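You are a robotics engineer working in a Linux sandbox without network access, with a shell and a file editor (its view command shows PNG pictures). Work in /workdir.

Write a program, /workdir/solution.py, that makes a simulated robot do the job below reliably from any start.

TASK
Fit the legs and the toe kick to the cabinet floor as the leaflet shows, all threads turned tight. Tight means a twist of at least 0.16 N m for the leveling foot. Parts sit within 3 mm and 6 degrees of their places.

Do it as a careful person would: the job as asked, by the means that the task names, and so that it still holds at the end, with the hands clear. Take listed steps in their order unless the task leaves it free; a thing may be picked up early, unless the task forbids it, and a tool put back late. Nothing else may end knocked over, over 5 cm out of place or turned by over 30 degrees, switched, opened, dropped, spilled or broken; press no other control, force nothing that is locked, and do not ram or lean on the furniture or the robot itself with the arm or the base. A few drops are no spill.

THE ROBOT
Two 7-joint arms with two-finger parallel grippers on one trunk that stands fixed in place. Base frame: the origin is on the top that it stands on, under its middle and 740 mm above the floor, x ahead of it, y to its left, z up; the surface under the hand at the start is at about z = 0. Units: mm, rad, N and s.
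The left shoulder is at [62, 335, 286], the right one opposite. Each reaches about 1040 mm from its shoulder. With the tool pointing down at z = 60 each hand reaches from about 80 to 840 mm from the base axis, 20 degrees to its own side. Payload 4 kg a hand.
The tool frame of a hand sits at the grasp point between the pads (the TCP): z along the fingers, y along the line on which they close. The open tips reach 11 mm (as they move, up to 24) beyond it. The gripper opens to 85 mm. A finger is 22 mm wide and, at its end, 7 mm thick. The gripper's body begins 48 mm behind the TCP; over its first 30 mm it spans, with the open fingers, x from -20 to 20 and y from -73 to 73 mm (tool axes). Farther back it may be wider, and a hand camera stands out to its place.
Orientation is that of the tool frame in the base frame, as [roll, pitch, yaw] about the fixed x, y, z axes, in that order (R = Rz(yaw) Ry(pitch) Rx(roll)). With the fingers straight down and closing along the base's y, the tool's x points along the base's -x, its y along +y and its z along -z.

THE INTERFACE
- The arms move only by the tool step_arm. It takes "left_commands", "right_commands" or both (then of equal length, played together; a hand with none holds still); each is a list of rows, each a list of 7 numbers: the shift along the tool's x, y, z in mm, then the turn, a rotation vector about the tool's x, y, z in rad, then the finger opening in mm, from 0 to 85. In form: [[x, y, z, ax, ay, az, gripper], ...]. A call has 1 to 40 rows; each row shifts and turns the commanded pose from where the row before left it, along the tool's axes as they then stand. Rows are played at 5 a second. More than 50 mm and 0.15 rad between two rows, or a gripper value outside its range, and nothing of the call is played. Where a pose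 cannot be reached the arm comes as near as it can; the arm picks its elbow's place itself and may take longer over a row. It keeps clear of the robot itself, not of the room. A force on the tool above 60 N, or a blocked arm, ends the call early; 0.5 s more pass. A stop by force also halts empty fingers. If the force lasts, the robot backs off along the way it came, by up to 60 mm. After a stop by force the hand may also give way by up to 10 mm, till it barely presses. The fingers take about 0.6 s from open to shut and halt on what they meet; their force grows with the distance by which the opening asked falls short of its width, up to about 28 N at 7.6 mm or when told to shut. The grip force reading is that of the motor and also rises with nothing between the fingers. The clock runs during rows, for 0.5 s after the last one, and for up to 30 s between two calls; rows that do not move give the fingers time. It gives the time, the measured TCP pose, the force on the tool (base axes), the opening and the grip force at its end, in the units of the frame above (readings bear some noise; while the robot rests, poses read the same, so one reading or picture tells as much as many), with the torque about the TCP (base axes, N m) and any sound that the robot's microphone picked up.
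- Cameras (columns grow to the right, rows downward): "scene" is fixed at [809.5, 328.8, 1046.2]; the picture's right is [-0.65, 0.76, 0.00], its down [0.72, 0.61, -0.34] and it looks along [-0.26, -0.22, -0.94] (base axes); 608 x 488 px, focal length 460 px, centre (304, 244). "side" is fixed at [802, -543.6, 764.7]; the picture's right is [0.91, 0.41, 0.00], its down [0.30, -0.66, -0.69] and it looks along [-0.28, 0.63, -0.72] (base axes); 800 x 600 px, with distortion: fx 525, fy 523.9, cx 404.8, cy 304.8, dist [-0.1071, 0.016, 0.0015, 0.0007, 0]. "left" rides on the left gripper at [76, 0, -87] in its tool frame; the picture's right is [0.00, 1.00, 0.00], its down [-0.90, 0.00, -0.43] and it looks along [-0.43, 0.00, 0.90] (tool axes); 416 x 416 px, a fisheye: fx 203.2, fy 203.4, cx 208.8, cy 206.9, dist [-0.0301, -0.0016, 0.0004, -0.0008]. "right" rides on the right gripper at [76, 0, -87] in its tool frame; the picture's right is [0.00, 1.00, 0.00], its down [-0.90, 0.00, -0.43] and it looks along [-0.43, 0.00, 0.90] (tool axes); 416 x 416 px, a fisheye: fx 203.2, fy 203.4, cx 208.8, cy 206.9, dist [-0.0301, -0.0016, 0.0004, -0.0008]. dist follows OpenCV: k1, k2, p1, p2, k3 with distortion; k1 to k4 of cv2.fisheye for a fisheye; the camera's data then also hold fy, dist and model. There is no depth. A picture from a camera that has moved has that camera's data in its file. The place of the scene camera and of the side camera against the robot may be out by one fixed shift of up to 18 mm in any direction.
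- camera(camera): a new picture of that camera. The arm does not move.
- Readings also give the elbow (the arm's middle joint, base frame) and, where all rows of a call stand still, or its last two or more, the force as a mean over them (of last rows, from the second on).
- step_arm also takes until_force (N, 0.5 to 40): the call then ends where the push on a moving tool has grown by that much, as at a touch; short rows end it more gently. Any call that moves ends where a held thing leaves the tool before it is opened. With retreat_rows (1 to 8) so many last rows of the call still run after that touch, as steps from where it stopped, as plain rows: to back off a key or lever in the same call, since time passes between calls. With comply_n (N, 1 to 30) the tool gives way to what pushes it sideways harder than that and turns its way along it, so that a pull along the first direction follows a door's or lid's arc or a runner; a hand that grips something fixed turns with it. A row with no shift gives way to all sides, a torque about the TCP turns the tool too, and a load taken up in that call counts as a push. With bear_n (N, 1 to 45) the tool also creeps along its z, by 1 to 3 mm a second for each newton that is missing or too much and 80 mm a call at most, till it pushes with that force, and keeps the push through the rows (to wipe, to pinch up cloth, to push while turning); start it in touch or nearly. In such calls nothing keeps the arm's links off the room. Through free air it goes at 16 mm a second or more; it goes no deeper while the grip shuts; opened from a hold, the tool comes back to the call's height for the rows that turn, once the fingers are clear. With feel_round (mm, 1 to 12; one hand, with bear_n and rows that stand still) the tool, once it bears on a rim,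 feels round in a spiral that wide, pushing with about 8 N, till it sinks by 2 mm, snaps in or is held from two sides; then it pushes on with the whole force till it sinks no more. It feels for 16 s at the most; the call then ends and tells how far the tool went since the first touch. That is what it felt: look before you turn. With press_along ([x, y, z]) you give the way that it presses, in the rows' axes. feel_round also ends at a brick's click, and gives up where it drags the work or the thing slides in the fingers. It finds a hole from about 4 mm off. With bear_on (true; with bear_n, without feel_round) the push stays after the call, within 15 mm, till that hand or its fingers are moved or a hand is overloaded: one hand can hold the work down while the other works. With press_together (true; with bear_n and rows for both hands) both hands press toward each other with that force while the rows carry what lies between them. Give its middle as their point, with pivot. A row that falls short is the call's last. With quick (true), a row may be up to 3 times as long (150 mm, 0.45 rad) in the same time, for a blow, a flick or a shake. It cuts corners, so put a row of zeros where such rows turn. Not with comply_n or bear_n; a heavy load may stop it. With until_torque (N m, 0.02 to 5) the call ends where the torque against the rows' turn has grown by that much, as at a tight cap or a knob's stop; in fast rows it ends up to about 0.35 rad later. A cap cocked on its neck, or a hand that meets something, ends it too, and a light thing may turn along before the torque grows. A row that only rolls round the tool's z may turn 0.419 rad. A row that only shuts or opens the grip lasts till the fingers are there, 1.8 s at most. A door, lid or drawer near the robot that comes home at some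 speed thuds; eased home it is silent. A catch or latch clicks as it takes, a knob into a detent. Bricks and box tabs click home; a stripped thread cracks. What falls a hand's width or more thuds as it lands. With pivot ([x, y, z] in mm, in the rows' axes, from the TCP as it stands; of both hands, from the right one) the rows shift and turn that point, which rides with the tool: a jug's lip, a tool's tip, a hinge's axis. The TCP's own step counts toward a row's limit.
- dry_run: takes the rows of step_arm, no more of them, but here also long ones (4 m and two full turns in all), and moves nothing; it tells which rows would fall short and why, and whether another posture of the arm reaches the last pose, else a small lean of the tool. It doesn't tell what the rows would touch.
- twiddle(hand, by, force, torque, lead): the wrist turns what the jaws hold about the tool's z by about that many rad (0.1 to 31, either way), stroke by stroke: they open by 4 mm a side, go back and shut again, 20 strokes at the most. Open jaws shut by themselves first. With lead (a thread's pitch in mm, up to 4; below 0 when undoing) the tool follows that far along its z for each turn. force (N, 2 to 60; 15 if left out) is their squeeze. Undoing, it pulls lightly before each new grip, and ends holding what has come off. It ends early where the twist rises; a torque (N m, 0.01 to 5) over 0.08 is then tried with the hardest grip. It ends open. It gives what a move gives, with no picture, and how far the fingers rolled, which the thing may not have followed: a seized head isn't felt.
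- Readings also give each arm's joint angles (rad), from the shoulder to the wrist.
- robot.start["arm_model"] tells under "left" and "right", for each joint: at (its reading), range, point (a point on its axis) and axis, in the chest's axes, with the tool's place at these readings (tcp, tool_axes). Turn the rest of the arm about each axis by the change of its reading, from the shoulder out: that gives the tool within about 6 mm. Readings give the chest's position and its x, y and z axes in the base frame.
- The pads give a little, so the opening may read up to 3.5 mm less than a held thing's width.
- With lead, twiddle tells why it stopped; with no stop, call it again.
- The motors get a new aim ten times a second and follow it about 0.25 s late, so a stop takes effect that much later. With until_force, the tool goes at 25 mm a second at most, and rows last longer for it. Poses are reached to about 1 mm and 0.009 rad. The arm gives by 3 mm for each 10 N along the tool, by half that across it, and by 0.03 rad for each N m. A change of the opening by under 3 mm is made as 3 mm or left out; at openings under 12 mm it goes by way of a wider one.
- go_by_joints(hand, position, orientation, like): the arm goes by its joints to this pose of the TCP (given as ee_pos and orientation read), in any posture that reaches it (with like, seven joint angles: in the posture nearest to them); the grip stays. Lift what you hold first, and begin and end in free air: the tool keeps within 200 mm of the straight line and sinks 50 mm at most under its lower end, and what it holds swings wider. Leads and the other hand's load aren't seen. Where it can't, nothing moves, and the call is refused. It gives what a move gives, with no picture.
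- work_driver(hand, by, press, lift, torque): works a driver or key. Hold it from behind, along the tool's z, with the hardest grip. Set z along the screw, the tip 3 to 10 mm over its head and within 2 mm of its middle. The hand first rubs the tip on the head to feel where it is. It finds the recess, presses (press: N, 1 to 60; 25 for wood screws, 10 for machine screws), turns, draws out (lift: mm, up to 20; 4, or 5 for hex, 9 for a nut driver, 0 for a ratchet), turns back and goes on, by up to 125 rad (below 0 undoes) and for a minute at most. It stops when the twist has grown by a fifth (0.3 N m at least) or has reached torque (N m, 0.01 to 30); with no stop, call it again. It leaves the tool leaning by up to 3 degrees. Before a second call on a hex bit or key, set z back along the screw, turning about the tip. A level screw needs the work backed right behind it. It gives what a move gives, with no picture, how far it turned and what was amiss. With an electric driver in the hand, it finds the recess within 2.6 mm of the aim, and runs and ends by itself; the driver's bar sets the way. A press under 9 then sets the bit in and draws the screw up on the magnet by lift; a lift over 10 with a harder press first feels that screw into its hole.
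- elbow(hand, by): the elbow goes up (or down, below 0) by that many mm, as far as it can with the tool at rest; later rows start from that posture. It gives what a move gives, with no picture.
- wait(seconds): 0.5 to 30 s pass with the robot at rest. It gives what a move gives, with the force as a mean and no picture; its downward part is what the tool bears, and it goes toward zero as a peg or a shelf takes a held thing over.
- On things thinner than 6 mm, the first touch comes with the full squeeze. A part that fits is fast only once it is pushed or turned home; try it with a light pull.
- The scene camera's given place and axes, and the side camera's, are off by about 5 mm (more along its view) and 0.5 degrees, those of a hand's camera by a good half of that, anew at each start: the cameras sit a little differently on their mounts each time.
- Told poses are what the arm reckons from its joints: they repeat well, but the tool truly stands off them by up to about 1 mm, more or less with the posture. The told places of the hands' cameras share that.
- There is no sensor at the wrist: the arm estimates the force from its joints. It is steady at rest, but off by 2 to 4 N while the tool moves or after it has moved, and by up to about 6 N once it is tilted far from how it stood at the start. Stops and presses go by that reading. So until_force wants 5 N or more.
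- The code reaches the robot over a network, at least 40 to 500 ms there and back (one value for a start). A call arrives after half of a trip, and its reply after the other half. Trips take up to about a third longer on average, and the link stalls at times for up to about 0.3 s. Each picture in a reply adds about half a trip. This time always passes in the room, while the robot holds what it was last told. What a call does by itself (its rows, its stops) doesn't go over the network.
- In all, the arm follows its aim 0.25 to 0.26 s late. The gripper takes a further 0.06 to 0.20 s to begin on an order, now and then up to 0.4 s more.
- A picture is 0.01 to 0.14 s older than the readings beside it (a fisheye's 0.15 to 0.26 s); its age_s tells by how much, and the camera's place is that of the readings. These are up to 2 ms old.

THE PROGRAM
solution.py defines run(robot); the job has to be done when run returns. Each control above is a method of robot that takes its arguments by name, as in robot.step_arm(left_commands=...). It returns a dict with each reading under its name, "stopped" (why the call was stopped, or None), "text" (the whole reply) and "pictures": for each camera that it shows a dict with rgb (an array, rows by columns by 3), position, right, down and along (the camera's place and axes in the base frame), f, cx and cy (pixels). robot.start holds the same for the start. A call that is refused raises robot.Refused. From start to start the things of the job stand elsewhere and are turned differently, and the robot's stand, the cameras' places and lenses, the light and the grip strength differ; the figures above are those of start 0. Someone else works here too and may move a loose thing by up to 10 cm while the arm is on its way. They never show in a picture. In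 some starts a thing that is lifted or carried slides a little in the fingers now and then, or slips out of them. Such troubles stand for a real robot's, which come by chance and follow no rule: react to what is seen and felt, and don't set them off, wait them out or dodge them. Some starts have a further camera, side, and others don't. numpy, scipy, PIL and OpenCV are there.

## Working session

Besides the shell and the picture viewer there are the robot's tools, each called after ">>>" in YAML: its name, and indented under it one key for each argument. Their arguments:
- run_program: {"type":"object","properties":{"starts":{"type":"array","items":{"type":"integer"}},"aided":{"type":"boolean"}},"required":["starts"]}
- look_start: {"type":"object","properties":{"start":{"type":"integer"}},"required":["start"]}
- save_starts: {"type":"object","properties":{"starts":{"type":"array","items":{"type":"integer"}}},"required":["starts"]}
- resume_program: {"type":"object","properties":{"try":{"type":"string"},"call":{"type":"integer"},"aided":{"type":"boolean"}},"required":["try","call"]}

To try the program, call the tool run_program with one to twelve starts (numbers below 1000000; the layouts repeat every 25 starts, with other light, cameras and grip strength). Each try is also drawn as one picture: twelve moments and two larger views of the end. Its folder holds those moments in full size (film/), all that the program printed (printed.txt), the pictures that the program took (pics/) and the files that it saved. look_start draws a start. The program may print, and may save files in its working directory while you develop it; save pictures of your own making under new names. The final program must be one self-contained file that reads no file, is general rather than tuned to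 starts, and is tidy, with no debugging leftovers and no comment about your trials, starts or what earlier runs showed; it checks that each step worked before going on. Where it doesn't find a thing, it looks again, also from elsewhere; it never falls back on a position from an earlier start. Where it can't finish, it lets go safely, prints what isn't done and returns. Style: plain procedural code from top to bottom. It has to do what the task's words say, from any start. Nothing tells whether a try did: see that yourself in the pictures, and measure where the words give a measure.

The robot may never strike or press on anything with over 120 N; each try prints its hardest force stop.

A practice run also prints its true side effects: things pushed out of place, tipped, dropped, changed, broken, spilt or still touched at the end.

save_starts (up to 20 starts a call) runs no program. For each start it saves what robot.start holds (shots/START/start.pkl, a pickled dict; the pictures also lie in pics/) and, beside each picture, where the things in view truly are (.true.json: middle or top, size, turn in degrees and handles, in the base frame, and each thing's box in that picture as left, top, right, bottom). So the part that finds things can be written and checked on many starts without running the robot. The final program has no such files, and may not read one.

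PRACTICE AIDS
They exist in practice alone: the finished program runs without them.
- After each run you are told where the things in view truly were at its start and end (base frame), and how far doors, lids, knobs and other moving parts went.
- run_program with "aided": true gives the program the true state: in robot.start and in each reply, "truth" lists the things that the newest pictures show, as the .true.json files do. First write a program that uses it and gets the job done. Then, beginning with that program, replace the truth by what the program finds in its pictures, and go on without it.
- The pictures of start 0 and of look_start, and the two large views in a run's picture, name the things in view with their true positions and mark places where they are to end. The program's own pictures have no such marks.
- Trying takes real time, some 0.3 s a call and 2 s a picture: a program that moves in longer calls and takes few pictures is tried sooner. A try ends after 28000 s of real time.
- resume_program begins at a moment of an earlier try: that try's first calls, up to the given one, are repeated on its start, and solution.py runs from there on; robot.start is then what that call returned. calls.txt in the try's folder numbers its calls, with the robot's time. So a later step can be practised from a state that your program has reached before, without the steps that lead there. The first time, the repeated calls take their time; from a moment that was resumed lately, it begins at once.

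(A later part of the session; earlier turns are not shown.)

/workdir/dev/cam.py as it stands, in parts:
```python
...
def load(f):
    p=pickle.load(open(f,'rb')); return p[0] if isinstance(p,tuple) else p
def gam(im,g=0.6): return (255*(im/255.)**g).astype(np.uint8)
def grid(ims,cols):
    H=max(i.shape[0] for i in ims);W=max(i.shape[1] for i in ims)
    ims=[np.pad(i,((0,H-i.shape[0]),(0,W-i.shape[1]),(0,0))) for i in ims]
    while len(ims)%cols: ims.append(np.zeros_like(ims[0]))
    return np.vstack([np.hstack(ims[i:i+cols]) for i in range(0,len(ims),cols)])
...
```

View /workdir/start0/pics/000_scene.png

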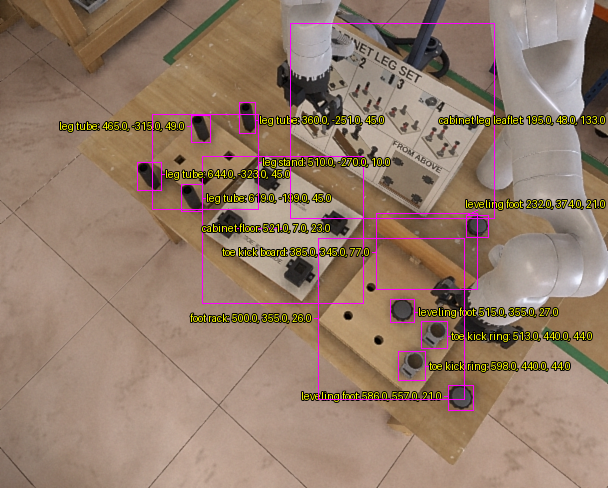

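View /workdir/start0/pics/000_side.png

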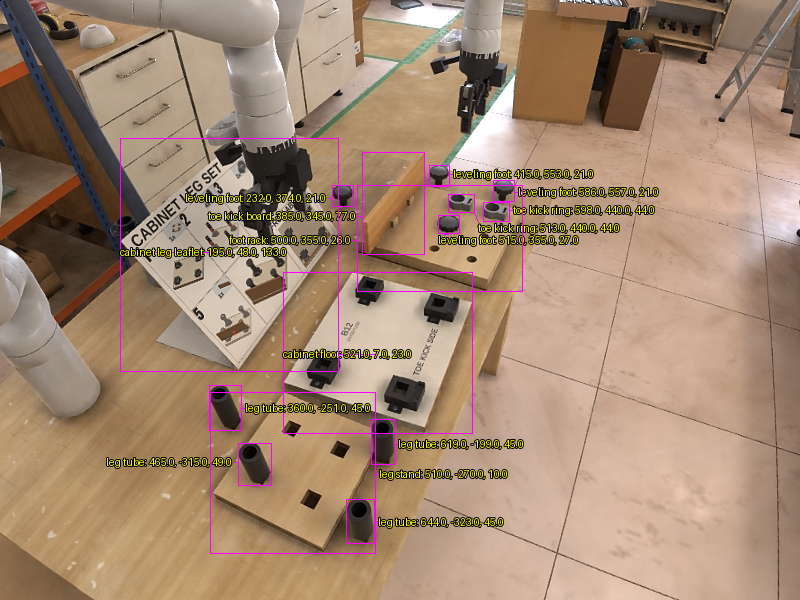

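```bash
cd /workdir; cat lst.py; for s in 0 1 3; do python3 lst.py $s; done; ls runs/005_start0 runs/006_start0 runs/010_start13 runs/008_start7; cat dev/e7.py; cat runs/010_start13/printed.txt
```

```text
import json,sys,pickle,glob
for s in map(int,sys.argv[1:]):
    st=pickle.load(open(f'shots/{s}/start.pkl','rb'))
    print('---',s,list(st['pictures']),st['left_ee_pos'],st['right_ee_pos'],st['chest position'],st['left_orientation'],st['right_orientation'], st['pictures']['scene']['position'],st['pictures']['scene']['rgb'].shape,st['pictures']['left']['rgb'].shape,st['pictures']['left']['f'])
    t=json.load(open(f'shots/{s}/pics/000_scene.true.json'))
    for o in t['things']:
        print('  ',o['name'],o['centre'],o['size'],o['yaw'],o['tilt'],{k:v for k,v in o.items() if k not in('name','centre','size','yaw','tilt','box','foot_top_z')})
--- 0 ['scene', 'right', 'left', 'side'] [524.4, 442.7, 259.3] [375.3, -29.7, 277.2] [-0.0, 0.1, 285.9] [3.141, 0.0, -3.141] [3.14, 0.002, -3.142] [ 809.5  328.8 1046.2] (488, 608, 3) (416, 416, 3) 203.2
   cabinet floor [521.0, 7.0, 23.0] [300.0, 260.0, 46.0] 94.0 0 {}
   leg tube [360.0, -251.0, 45.0] [32.0, 32.0, 90.0] 4.0 0 {}
   leg tube [619.0, -199.0, 45.0] [32.0, 32.0, 90.0] 101.0 0 {}
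   leg tube [465.0, -315.0, 49.0] [32.0, 32.0, 90.0] 90.0 0 {}
   leg tube [644.0, -323.0, 45.0] [32.0, 32.0, 90.0] -86.0 0 {}
   toe kick ring [598.0, 440.0, 44.0] [41.0, 56.0, 20.0] 90.0 0 {}
   toe kick ring [513.0, 440.0, 44.0] [41.0, 56.0, 20.0] 90.0 0 {}
   toe kick board [385.0, 345.0, 77.0] [300.0, 22.0, 85.0] 90.0 0 {}
   leveling foot [586.0, 557.0, 21.0] [48.0, 48.0, 42.0] -37.0 0 {}
   leveling foot [232.0, 374.0, 21.0] [48.0, 48.0, 42.0] 169.0 0 {}
   leveling foot [415.0, 553.0, 21.0] [48.0, 48.0, 42.0] -152.0 0 {}
   leveling foot [515.0, 355.0, 27.0] [48.0, 48.0, 42.0] 90.0 0 {}
   foot rack [500.0, 355.0, 26.0] [260.0, 300.0, 52.0] 90.0 0 {}
   cabinet leg leaflet [195.0, 48.0, 133.0] [420.0, 193.0, 265.0] 93.0 0 {}
   leg stand [510.0, -270.0, 10.0] [200.0, 190.0, 20.0] 90.0 0 {}
--- 1 ['scene', 'right', 'left', 'side'] [481.0, 252.7, 252.7] [452.1, -84.5, 319.3] [-0.0, 0.1, 285.8] [3.141, 0.0, 3.142] [3.142, 0.0, 3.142] [ 732.8 -135.7 1084.2] (488, 608, 3) (416, 416, 3) 203.2
   cabinet floor [495.0, -43.0, 23.0] [300.0, 260.0, 46.0] 91.0 0 {}
   leg tube [649.0, -337.0, 45.0] [32.0, 32.0, 90.0] 153.0 0 {}
   leg tube [676.0, -230.0, 45.0] [32.0, 32.0, 90.0] -59.0 0 {}
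   leg tube [465.0, -365.0, 49.0] [32.0, 32.0, 90.0] 90.0 0 {}
   leg tube [329.0, -394.0, 16.0] [32.0, 32.0, 90.0] 96.0 90 {}
   toe kick ring [598.0, 390.0, 44.0] [41.0, 56.0, 20.0] 90.0 0 {}
   toe kick ring [513.0, 390.0, 44.0] [41.0, 56.0, 20.0] 90.0 0 {}
   toe kick board [385.0, 295.0, 77.0] [300.0, 22.0, 85.0] 90.0 0 {}
   leveling foot [661.0, 210.0, 26.0] [48.0, 48.0, 42.0] -167.0 4 {}
   leveling foot [527.0, 470.0, 21.0] [48.0, 48.0, 42.0] -2.0 0 {}
   leveling foot [320.0, 247.0, 18.0] [48.0, 48.0, 42.0] 73.0 62 {}
   leveling foot [515.0, 305.0, 27.0] [48.0, 48.0, 42.0] 90.0 0 {}
   foot rack [500.0, 305.0, 26.0] [260.0, 300.0, 52.0] 90.0 0 {}
   cabinet leg leaflet [203.0, -50.0, 133.0] [420.0, 193.0, 265.0] 89.0 0 {}
   leg stand [510.0, -320.0, 10.0] [200.0, 190.0, 20.0] 90.0 0 {}
--- 3 ['scene', 'right', 'left', 'side'] [405.4, 217.6, 317.6] [442.1, -125.4, 283.0] [0.1, 0.1, 285.8] [-3.141, 0.0, -3.141] [-3.142, 0.0, -3.142] [ 493.2 -252.2 1099.3] (488, 608, 3) (416, 416, 3) 203.2
   cabinet floor [519.0, -45.0, 23.0] [300.0, 260.0, 46.0] 90.0 0 {}
   leg tube [355.0, -313.0, 45.0] [32.0, 32.0, 90.0] -60.0 0 {}
   leg tube [653.0, -328.0, 45.0] [32.0, 32.0, 90.0] -78.0 0 {}
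   leg tube [465.0, -365.0, 49.0] [32.0, 32.0, 90.0] 90.0 0 {}
   leg tube [604.0, -487.0, 45.0] [32.0, 32.0, 90.0] 141.0 0 {}
   toe kick ring [597.0, 390.0, 44.0] [41.0, 56.0, 20.0] 90.0 0 {}
   toe kick ring [512.0, 390.0, 44.0] [41.0, 56.0, 20.0] 90.0 0 {}
   toe kick board [385.0, 295.0, 77.0] [300.0, 22.0, 85.0] 90.0 0 {}
   leveling foot [307.0, 337.0, 24.0] [48.0, 48.0, 42.0] 83.0 90 {}
   leveling foot [600.0, 305.0, 27.0] [48.0, 48.0, 42.0] 90.0 0 {}
   leveling foot [218.0, 272.0, 21.0] [48.0, 48.0, 42.0] -136.0 0 {}
   leveling foot [515.0, 305.0, 27.0] [48.0, 48.0, 42.0] 90.0 0 {}
   cabinet leg leaflet [205.0, -36.0, 133.0] [420.0, 193.0, 265.0] 92.0 0 {}
   foot rack [500.0, 305.0, 26.0] [260.0, 300.0, 52.0] 90.0 0 {}
   leg stand [510.0, -320.0, 10.0] [200.0, 190.0, 20.0] 90.0 0 {}
runs/005_start0:
board0.pkl
board0.png
board1.pkl
board1.png
board2.pkl
board2.png
board3.pkl
board3.png
board4.pkl
board4.png
board5.pkl
board5.png
calls.txt
film
film.png
foot0.pkl
foot0.png
leaf_00.pkl
leaf_00.png
leaf_01.pkl
leaf_01.png
leaf_02.pkl
leaf_02.png
leaf_03.pkl
leaf_03.png
leaf_10.pkl
leaf_10.png
leaf_11.pkl
leaf_11.png
leaf_12.pkl
leaf_12.png
pics
printed.txt
ring0.pkl
ring0.png
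ring1.pkl
ring1.png
ring2.pkl
ring2.png
sock0.pkl
sock0.png
sock1.pkl
sock1.png
sock2.pkl
sock2.png
sock3.pkl
sock3.png
sock4.pkl
sock4.png
sock5.pkl
sock5.png
solution.py
tube0.pkl
tube0.png
tube1.pkl
tube1.png

runs/006_start0:
board_back0.pkl
board_back0.png
board_back1.pkl
board_back1.png
board_back2.pkl
board_back2.png
board_side0.pkl
board_side0.png
calls.txt
film
film.png
foot_side0.pkl
foot_side0.png
held_board.pkl
held_board.png
held_foot.pkl
held_foot.png
held_tube.pkl
held_tube.png
held_tube2.pkl
held_tube2.png
pics
printed.txt
solution.py
tube_side0.pkl
tube_side0.png
tube_side1.pkl
tube_side1.png

runs/008_start7:
boarddown.pkl
boarddown.png
boarddownR.pkl
boarddownR.png
boardpre.pkl
boardpre.png
boardpreR.pkl
boardpreR.png
calL0.pkl
calL0.png
calL1.pkl
calL1.png
calL2.pkl
calL2.png
calL3.pkl
calL3.png
calR0.pkl
calR0.png
calR1.pkl
calR1.png
calR2.pkl
calR2.png
calR3.pkl
calR3.png
calR4.pkl
calR4.png
calR5.pkl
calR5.png
calR6.pkl
calR6.png
calR7.pkl
calR7.png
calls.txt
film
film.png
foot6.pkl
foot6.png
foot7.pkl
foot7.png
foot8.pkl
foot8.png
foot9.pkl
foot9.png
pics
pre0.pkl
pre0.png
pre1.pkl
pre1.png
pre2.pkl
pre2.png
pre3.pkl
pre3.png
pre4.pkl
pre4.png
pre5.pkl
pre5.png
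pre6.pkl
pre6.png
pre7.pkl
pre7.png
pre8.pkl
pre8.png
pre9.pkl
pre9.png
printed.txt
ring4.pkl
ring4.png
ring5.pkl
ring5.png
ringtop4.pkl
ringtop4.png
ringtop5.pkl
ringtop5.png
solution.py
tube0.pkl
tube0.png
tube1.pkl
tube1.png
tube2.pkl
tube2.png
tube3.pkl
tube3.png

runs/010_start13:
boarddown.pkl
boarddown.png
boarddownR.pkl
boarddownR.png
boardpre.pkl
boardpre.png
boardpreR.pkl
boardpreR.png
boardpreR1.pkl
boardpreR1.png
boardpreR2.pkl
boardpreR2.png
calls.txt
film
film.png
log.pkl
pics
printed.txt
solution.py
def run(robot):
    print(robot.start.keys())
    robot.start['arm_model']=pickle.load(open('/workdir/runs/009_start13/log.pkl','rb'))[1]
    init(robot); h='left'; G.grip[h]=70
    go(h,[582,85,190],down(180))
    p0=pose(h)[0]; cum=0
    for d in [0,0.3,0.3,0.3,0.3,0.3,-0.3,-0.3,-0.3,-0.3,-0.3,1,1,-1,-1,3,-3]:
        cum+=d
        r=step(h,[[d,0,0,0,0,0,70]]); print(d,round(cum,1),pose(h)[0]-p0,r[h+'_orientation'],r['time'])
    G.last=robot.wait(seconds=2); print('wait',pose(h)[0]-p0)
    for k in range(3):
        step(h,[[30,0,-20,0,0,0,70]]); print('out',pose(h)[0]-p0); step(h,[[-30,0,20,0,0,0,70]]); print('back',pose(h)[0]-p0)
        step(h,[[0,0,0,0,0,0,70]]*3); print('still',pose(h)[0]-p0)
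    # second foot, own screwing
    s=np.array([438,84.5,0]); c=[515,305]
    go(h,[*c,190],down(180)); go(h,[*c,58],down(180)); grip(h,0); go(h,[*c,190],down(180))
    go(h,s+[0,0,190],down(-80)); go(h,s+[0,0,168],down(-80))
    r=dz(h,34,17,until_force=6); brief(r,h,'down')
    if r[h+'_ee_pos'][2]>157: brief(dz(h,0,10,bear_n=10,feel_round=3),h,'feel')
    print(r['text'])
    for k in range(4):
        n=11
        r=step(h,[[0,0,0,0,0,0.41,0]]*n,bear_n=4,until_torque=0.15); brief(r,h,'turn'); show('leveling foot')
        if r['stopped']: break
        grip(h,62)
        r=step(h,[[0,0,0,0,0,-0.41,62]]*n); brief(r,h,'back')
        brief(grip(h,0),h,'grip')
    grip(h,62); step(h,[[0,0,0,0,0,-0.41,62]]*3); brief(grip(h,0),h,'grip')
    for k in range(14):
        brief(step(h,[[0,0,0,0,0,0.02,0]]),h,'tw')
    show('leveling foot')
    grip(h,62)
    go(h,s+[0,0,200],pose(h)[1])
    # board
    c=np.array([385,295,0]); fc=np.array([510,-20.5,0])
    go(h,[c[0]+5,c[1],200],down(90),50)
    go(h,[c[0]+5,c[1],115],down(90))
    brief(grip(h,0),h,'grip')
    brief(go(h,[c[0]+5,c[1],230],down(90),step_=20),h,'lift')
    b=fc+[118,0,0]
    go(h,b+[0,0,230],down(90))
    go(h,b+[0,0,135],down(90)); snap(h,'boardpre')
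    go('right',b+[0,-280,150],down(-90)); snap('right','boardpreR')
    go('right',b+[-10,-220,60],down(-90,0,0)); snap('right','boardpreR1')
    go('right',b+[-10,-240,60],down(-90,-25,0)); snap('right','boardpreR2')
    r=dz(h,45,20,until_force=8); brief(r,h,'down'); snap(h,'boarddown');snap('right','boarddownR')
    show('toe kick board')
dict_keys(['stopped', 'text', 'time', 'left_ee_pos', 'left_orientation', 'left_force', 'left_ft_torque', 'left_grip_width', 'left_finger_force', 'left_joint angles', 'left_elbow', 'right_ee_pos', 'right_orientation', 'right_force', 'right_ft_torque', 'right_grip_width', 'right_finger_force', 'right_joint angles', 'right_elbow', "left joints allow a turn about the tool's z of", 'chest position', 'chest axes', 'truth', 'pictures', 'arm_model'])
0 0 [-0.2 -0.1 -0.1] [-3.141, -0.002, 0.004] 303.9
0.3 0.3 [-0.2 -0.1 -0.1] [-3.141, -0.002, 0.002] 304.7
0.3 0.6 [-0.2 -0.1 -0.1] [-3.141, -0.002, 0.004] 305.6
0.3 0.9 [0.8 0.4 0.1] [-3.141, -0.002, 0.004] 306.4
0.3 1.2 [0.7 0.3 0.1] [-3.141, -0.002, 0.004] 307.3
0.3 1.5 [0.7 0.3 0.1] [-3.141, -0.002, 0.002] 308.1
-0.3 1.2 [0.7 0.3 0.1] [-3.141, -0.002, 0.004] 309.0
-0.3 0.9 [0.7 0.3 0.1] [-3.141, -0.002, 0.002] 309.8
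-0.3 0.6 [0.7 0.3 0.1] [-3.141, -0.002, 0.004] 310.7
-0.3 0.3 [-0.5 -0.2 -0.2] [-3.141, -0.002, 0.002] 311.5
-0.3 -0.0 [-0.4 -0.1  0. ] [-3.141, -0.002, 0.004] 312.4
1 1.0 [1.  0.5 0. ] [-3.141, -0.002, 0.004] 313.2
1 2.0 [ 1.7 -0.1 -0.1] [-3.141, -0.002, 0.004] 314.1
-1 1.0 [0.3 0.3 0. ] [-3.141, -0.002, 0.004] 314.9
-1 0.0 [-0.4  0.  -0.1] [-3.141, -0.002, 0.002] 315.8
3 3.0 [ 3.3 -0.1  0.8] [-3.141, -0.002, 0.002] 316.6
-3 0.0 [-0.3 -0.3  0.4] [-3.141, -0.002, 0.002] 317.5
wait [-0.1 -0.2  0.4]
out [29.6  0.  20.3]
back [-0.8  0.1  0.1]
still [-0.5  0.   0.1]
out [29.7  0.6 20.2]
back [-0.7  0.1  0.5]
still [-0.4  0.   0.4]
out [29.  -0.5 20.3]
back [-0.5  0.7  0.4]
still [-0.3  0.6  0.4]
[342.7] down p=[438.3, 84.8, 159.2] o=[-3.136, 0.0, 1.748] F=[1.5, 0.7, -0.6] T=[-0.11, 0.33, 0.06] w=48.4 j7=-2.121 stopped in row 8 (left hand): the force on the tool changed by as much as was asked; the commanded pose now lies on the row's line, as far along as the tool got
[348.3] feel p=[436.4, 82.1, 143.6] o=[3.133, 0.0, 1.746] F=[1.9, 1.2, -1.1] T=[-0.04, 0.2, 0.0] w=48.4 j7=-2.126 the left tool went since the first touch: [-2.1, -2.7, -15.6] stopped in row 10 (left hand): it sank and bears again, or is held from two sides; the commanded pose is now the measured one
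time: 342.7
left_ee_pos: [438.3, 84.8, 159.2]
left_orientation: [-3.136, 0.0, 1.748]
left_force: [1.5, 0.7, -0.6]
left_ft_torque: [-0.11, 0.33, 0.06]
left_grip_width: 48.4
left_finger_force: 36.4
left_joint angles: [0.813, 0.506, 0.356, 1.724, -0.213, 0.953, -2.121]
left_elbow: [205.0, 185.0, 653.0]
right_ee_pos: [399.9, -398.8, 250.5]
right_orientation: [-3.142, 0.0, -0.002]
right_force: [0.6, 1.5, -0.6]
right_ft_torque: [-0.18, -0.02, 0.23]
right_grip_width: 59.6
right_finger_force: 0.0
right_joint angles: [0.063, 0.155, 0.309, 1.888, -0.052, 1.107, 0.264]
right_elbow: [126.9, -330.9, 701.2]
left joints allow a turn about the tool's z of: [6.283, -1.745]
chest position: [-0.1, -0.1, 285.9]
chest axes: [[1.0, 0.0, 0.0], [0.0, 1.0, 0.0], [0.0, 0.0, 1.0]]
stopped in row 8 (left hand): the force on the tool changed by as much as was asked; the commanded pose now lies on the row's line, as far along as the tool got
[355.6] turn p=[437.1, 82.7, 140.5] o=[3.138, 0.01, -2.758] F=[0.5, 0.1, 2.4] T=[0.27, 0.19, 0.03] w=48.4 j7=1.649
   truth [([581.0, 85.0, 101.0], 88.0, 0, [80.0, 122.0]), ([684.0, 500.0, 21.0], -115.0, 0, [0.0, 42.0]), ([541.0, 478.0, 21.0], -54.0, 0, [0.0, 42.0]), ([436.0, 82.0, 110.0], -68.0, 2, [89.0, 132.0])] [([510.0, -21.0, 23.0], 90.0)]
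[361.9] back p=[437.4, 81.8, 138.9] o=[3.129, -0.001, 1.751] F=[0.2, 0.5, -1.0] T=[-0.08, 0.06, -0.13] w=62.0 j7=-1.454
[363.4] grip p=[436.8, 81.8, 137.9] o=[3.131, -0.001, 1.749] F=[0.1, 0.7, -0.9] T=[-0.06, -0.01, -0.06] w=47.6 j7=-1.45
[365.5] turn p=[436.5, 82.8, 137.2] o=[-3.142, -0.004, 0.951] F=[0.4, -0.4, -0.1] T=[0.14, 0.01, -0.09] w=47.6 j7=-0.766 stopped in row 3 (left hand): the torque grew by the amount asked; the commanded pose is now the measured one
   truth [([581.0, 85.0, 101.0], 88.0, 0, [80.0, 122.0]), ([684.0, 500.0, 21.0], -115.0, 0, [0.0, 42.0]), ([541.0, 478.0, 21.0], -54.0, 0, [0.0, 42.0]), ([437.0, 84.0, 110.0], -113.0, 0, [89.0, 131.0])] [([510.0, -21.0, 23.0], 90.0)]
[371.2] grip p=[436.2, 82.7, 138.2] o=[3.134, -0.003, 2.178] F=[0.2, 0.2, -2.0] T=[-0.05, 0.12, 0.07] w=47.6 j7=-1.798
[372.1] tw p=[436.2, 82.7, 138.2] o=[3.135, -0.004, 2.16] F=[-0.5, -0.2, -1.7] T=[0.05, 0.02, 0.04] w=47.6 j7=-1.78
[372.9] tw p=[436.1, 82.8, 138.2] o=[3.135, -0.003, 2.145] F=[-0.8, 0.1, -1.5] T=[-0.03, -0.02, -0.06] w=47.6 j7=-1.766
[373.8] tw p=[436.2, 82.8, 138.2] o=[3.135, -0.005, 2.119] F=[-0.5, 1.0, -1.4] T=[-0.17, 0.05, 0.03] w=47.6 j7=-1.744
[374.6] tw p=[436.2, 82.8, 138.2] o=[3.135, -0.005, 2.103] F=[-1.1, 0.7, -1.0] T=[-0.06, -0.1, 0.04] w=47.6 j7=-1.728
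[375.5] tw p=[436.2, 82.8, 138.2] o=[3.134, -0.005, 2.081] F=[-0.6, 0.1, -1.7] T=[-0.03, -0.09, 0.09] w=47.6 j7=-1.709
[376.3] tw p=[436.3, 82.9, 138.1] o=[3.135, -0.005, 2.063] F=[-0.2, -0.4, -1.5] T=[-0.03, -0.07, -0.01] w=47.6 j7=-1.693
[377.2] tw p=[436.3, 82.9, 138.1] o=[3.136, -0.005, 2.04] F=[-0.3, -0.5, -1.5] T=[0.07, -0.21, 0.03] w=47.6 j7=-1.674
[378.0] tw p=[436.3, 83.0, 138.1] o=[3.136, -0.006, 2.025] F=[-0.7, -0.4, -1.1] T=[0.03, -0.25, 0.1] w=47.6 j7=-1.658
[378.9] tw p=[436.4, 83.0, 138.1] o=[3.136, -0.007, 2.002] F=[-1.0, -0.8, -1.6] T=[0.06, -0.17, 0.1] w=47.6 j7=-1.637
[379.7] tw p=[436.2, 82.4, 138.1] o=[3.135, -0.01, 1.979] F=[-1.2, 0.6, -0.8] T=[0.08, -0.14, 0.07] w=47.6 j7=-1.623
[380.6] tw p=[436.2, 82.7, 138.1] o=[3.135, -0.007, 1.959] F=[-1.1, 1.1, -0.7] T=[0.3, 0.06, 0.04] w=47.6 j7=-1.6
[381.4] tw p=[436.3, 82.6, 138.1] o=[3.135, -0.009, 1.943] F=[-0.8, 0.2, -1.1] T=[0.02, -0.08, -0.01] w=47.6 j7=-1.587
[382.3] tw p=[436.4, 82.4, 138.1] o=[3.136, -0.011, 1.919] F=[-0.9, 1.4, -1.0] T=[0.16, 0.09, -0.11] w=47.6 j7=-1.569
[383.1] tw p=[436.3, 82.8, 138.0] o=[3.136, -0.007, 1.9] F=[-0.2, 0.7, -1.5] T=[-0.06, 0.06, 0.0] w=47.6 j7=-1.548
   truth [([581.0, 84.0, 101.0], 88.0, 0, [80.0, 122.0]), ([684.0, 500.0, 21.0], -115.0, 0, [0.0, 42.0]), ([541.0, 478.0, 21.0], -54.0, 0, [0.0, 42.0]), ([436.0, 83.0, 110.0], -129.0, 1, [88.0, 131.0])] [([510.0, -21.0, 23.0], 90.0)]
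[393.4] grip p=[389.6, 294.8, 114.7] o=[-3.14, 0.002, -1.573] F=[-0.1, 0.6, -1.9] T=[-0.09, -0.2, -0.17] w=12.0 j7=1.967
[395.5] lift p=[390.4, 295.8, 230.7] o=[3.142, 0.002, -1.573] F=[0.0, -0.1, -3.0] T=[-0.13, 0.19, -0.05] w=12.0 j7=1.688
[408.7] down p=[627.7, -19.8, 133.6] o=[3.135, -0.005, -1.571] F=[1.0, 1.4, -3.5] T=[-0.09, 0.2, 0.01] w=12.0 j7=1.262 stopped in row 5 (left hand): the force on the tool changed by as much as was asked; the commanded pose now lies on the row's line, as far along as the tool got
   truth [([622.0, -16.0, 95.0], 90.0, 11, [25.0, 165.0])] [([510.0, -21.0, 23.0], 90.0)]
```

```bash
cd /workdir; cat dev/mont.py; python3 - <<'E'
import sys; sys.path.insert(0,'dev')
from cam import *
ims=[cv2.resize(gam(load(f'runs/010_start13/{n}.pkl')['rgb'][...,::-1],0.7),None,fx=1.5,fy=1.5,interpolation=cv2.INTER_CUBIC) for n in ['boardpre','boardpreR','boardpreR1','boardpreR2','boarddown','boarddownR']]
cv2.imwrite('v.png',grid(ims,3))
ims=[cv2.resize(gam(load(f'runs/006_start0/{n}.pkl')['rgb'][...,::-1],0.7),None,fx=1.5,fy=1.5,interpolation=cv2.INTER_CUBIC) for n in ['board_back0','board_back1','board_back2','board_side0','held_board','foot_side0']]
cv2.imwrite('v2.png',grid(ims,3))
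E
```

```text
import sys,cv2,numpy as np
out,cols,scale=sys.argv[1],int(sys.argv[2]),float(sys.argv[3])
ims=[]
for f in sys.argv[4:]:
    crop=None
    if '@' in f: f,c=f.split('@'); crop=list(map(int,c.split(',')))
    im=cv2.imread(f)
    if crop: im=im[crop[1]:crop[3],crop[0]:crop[2]]
    im=cv2.resize(im,None,fx=scale,fy=scale,interpolation=cv2.INTER_CUBIC)
    cv2.putText(im,f.split('/')[-1][:-4],(3,12),0,0.45,(0,255,255),1); ims.append(im)
H=max(i.shape[0] for i in ims);W=max(i.shape[1] for i in ims)
ims=[np.pad(i,((0,H-i.shape[0]),(0,W-i.shape[1]),(0,0))) for i in ims]
while len(ims)%cols: ims.append(np.zeros_like(ims[0]))
cv2.imwrite(out,np.vstack([np.hstack(ims[i:i+cols]) for i in range(0,len(ims),cols)]))
```

View /workdir/v.png

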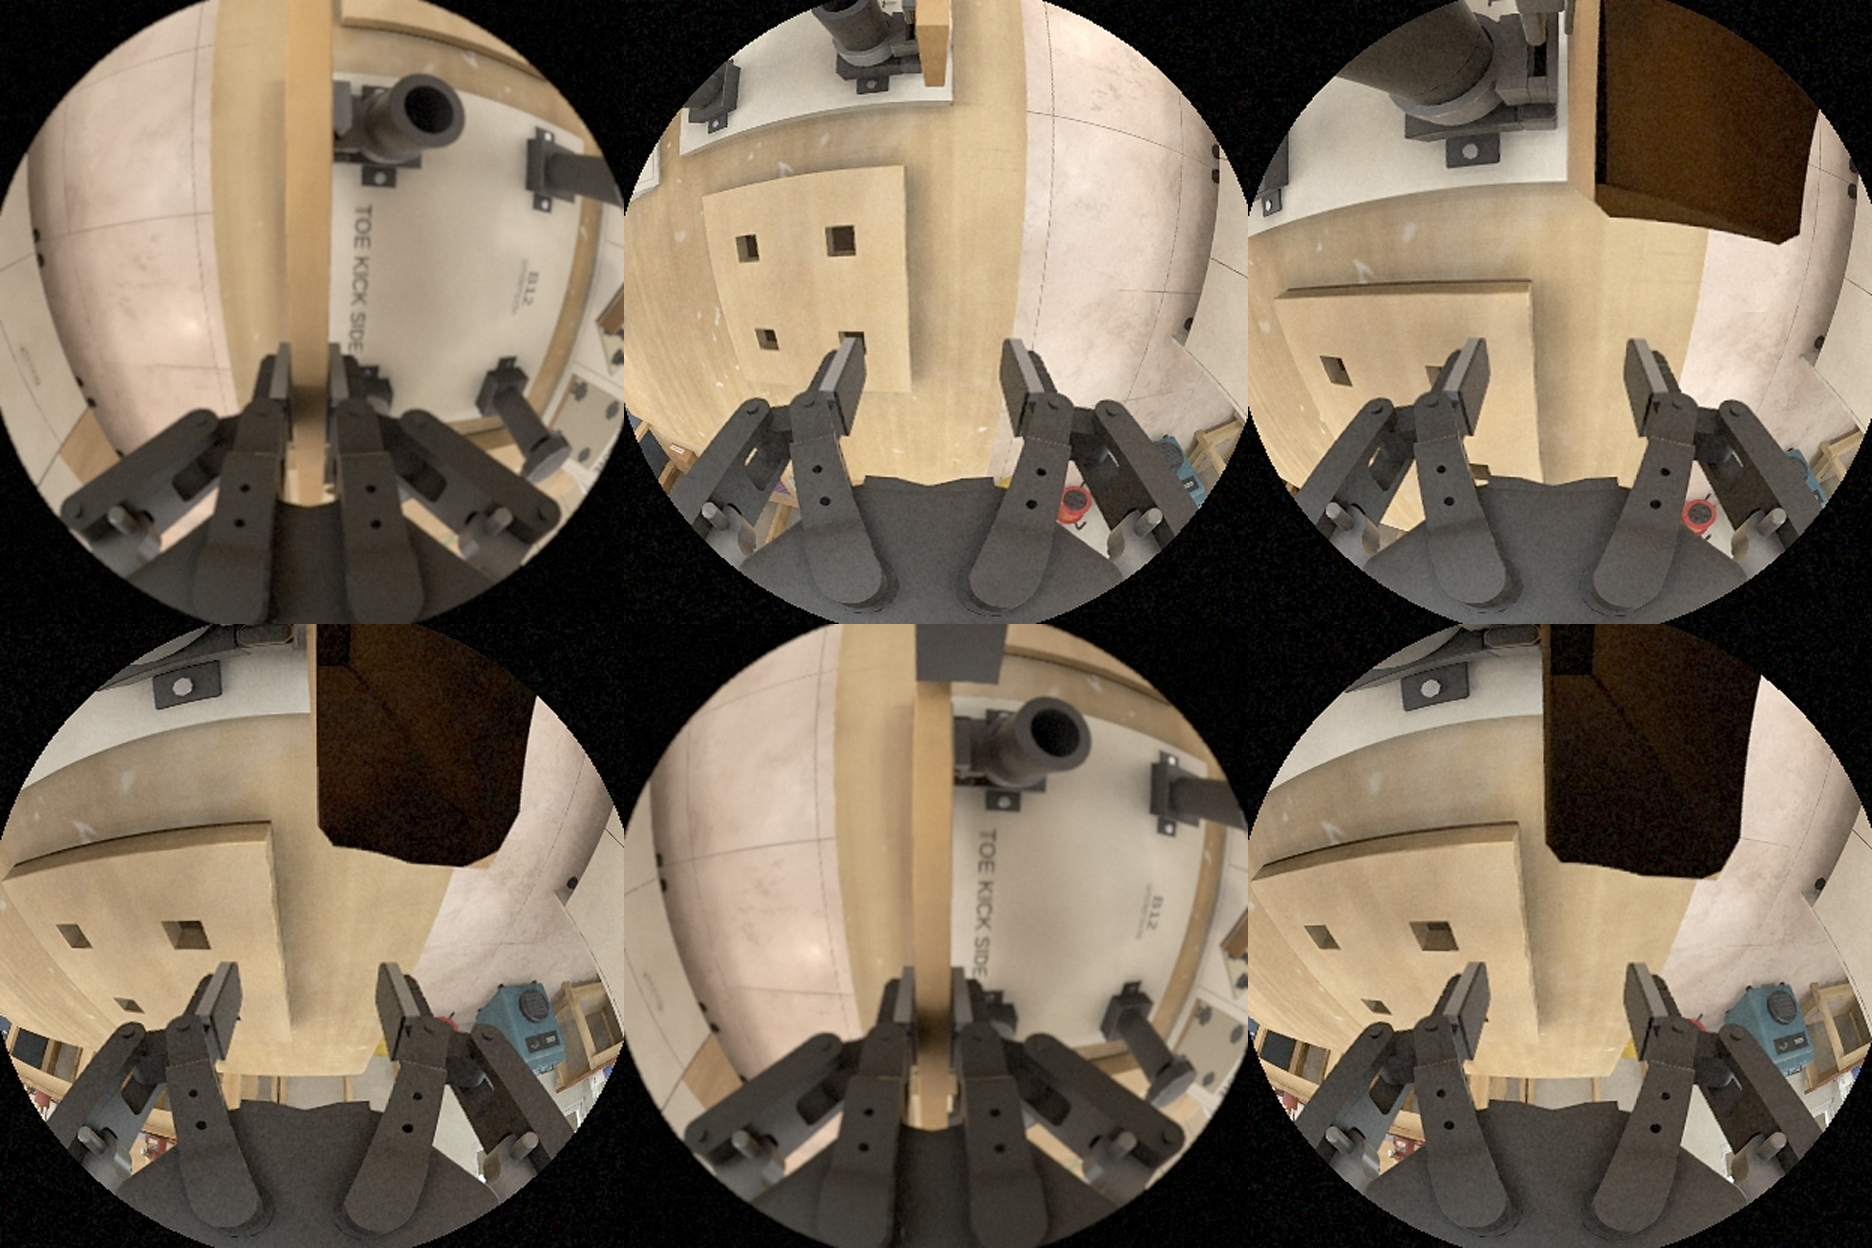

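View /workdir/v2.png

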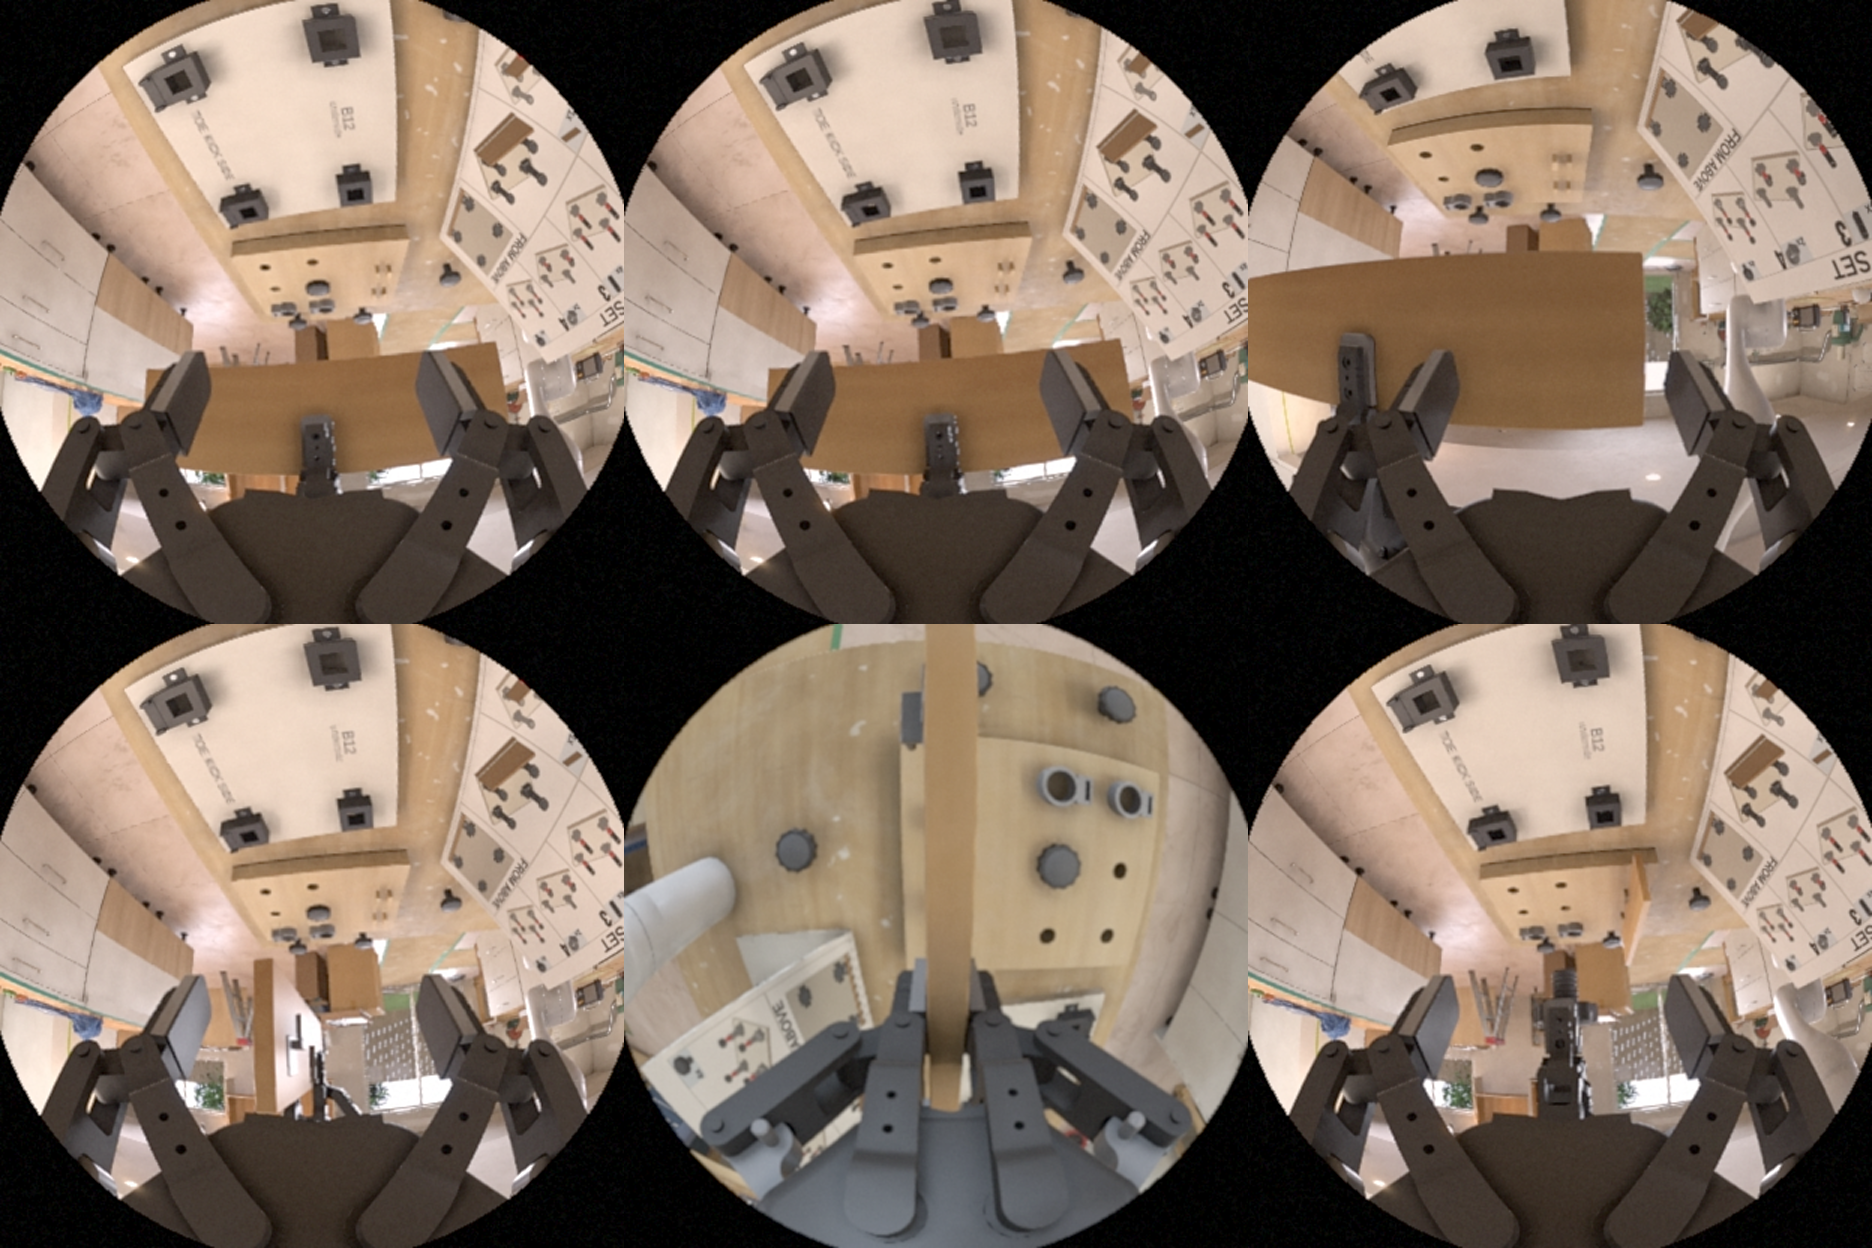

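```bash
cd /workdir; python3 - <<'E'
import sys; sys.path.insert(0,'dev')
from cam import *
ims=[cv2.resize(gam(load(f'runs/005_start0/{n}.pkl')['rgb'][...,::-1],0.7),None,fx=1.5,fy=1.5,interpolation=cv2.INTER_CUBIC) for n in ['board0','board1','board2','board3','board4','board5']]
cv2.imwrite('v.png',grid(ims,3))
for n in range(6):
    p=load(f'runs/005_start0/board{n}.pkl'); print(p['position'],p['along'])
ims=[cv2.resize(gam(load(f'runs/{n}.pkl')['rgb'][...,::-1],0.7),None,fx=1.5,fy=1.5,interpolation=cv2.INTER_CUBIC) for n in ['005_start0/ring0','005_start0/ring1','005_start0/ring2','005_start0/foot0','005_start0/tube0','006_start0/held_foot']]
cv2.imwrite('v2.png',grid(ims,3))
E
```

```text
[306.  439.5 238. ] [ 0.43   -0.0016 -0.9028]
[365.2 439.  237. ] [ 0.4296  0.0018 -0.903 ]
[364.4 345.3 237.1] [ 0.4293 -0.0015 -0.9032]
[280.8 344.2 256.6] [ 7.084e-01 -2.000e-04 -7.058e-01]
[250.7 440.1 205.7] [ 7.127e-01 -5.000e-04 -7.015e-01]
[248.7 440.3 194.2] [ 7.291e-01  1.000e-04 -6.844e-01]
```

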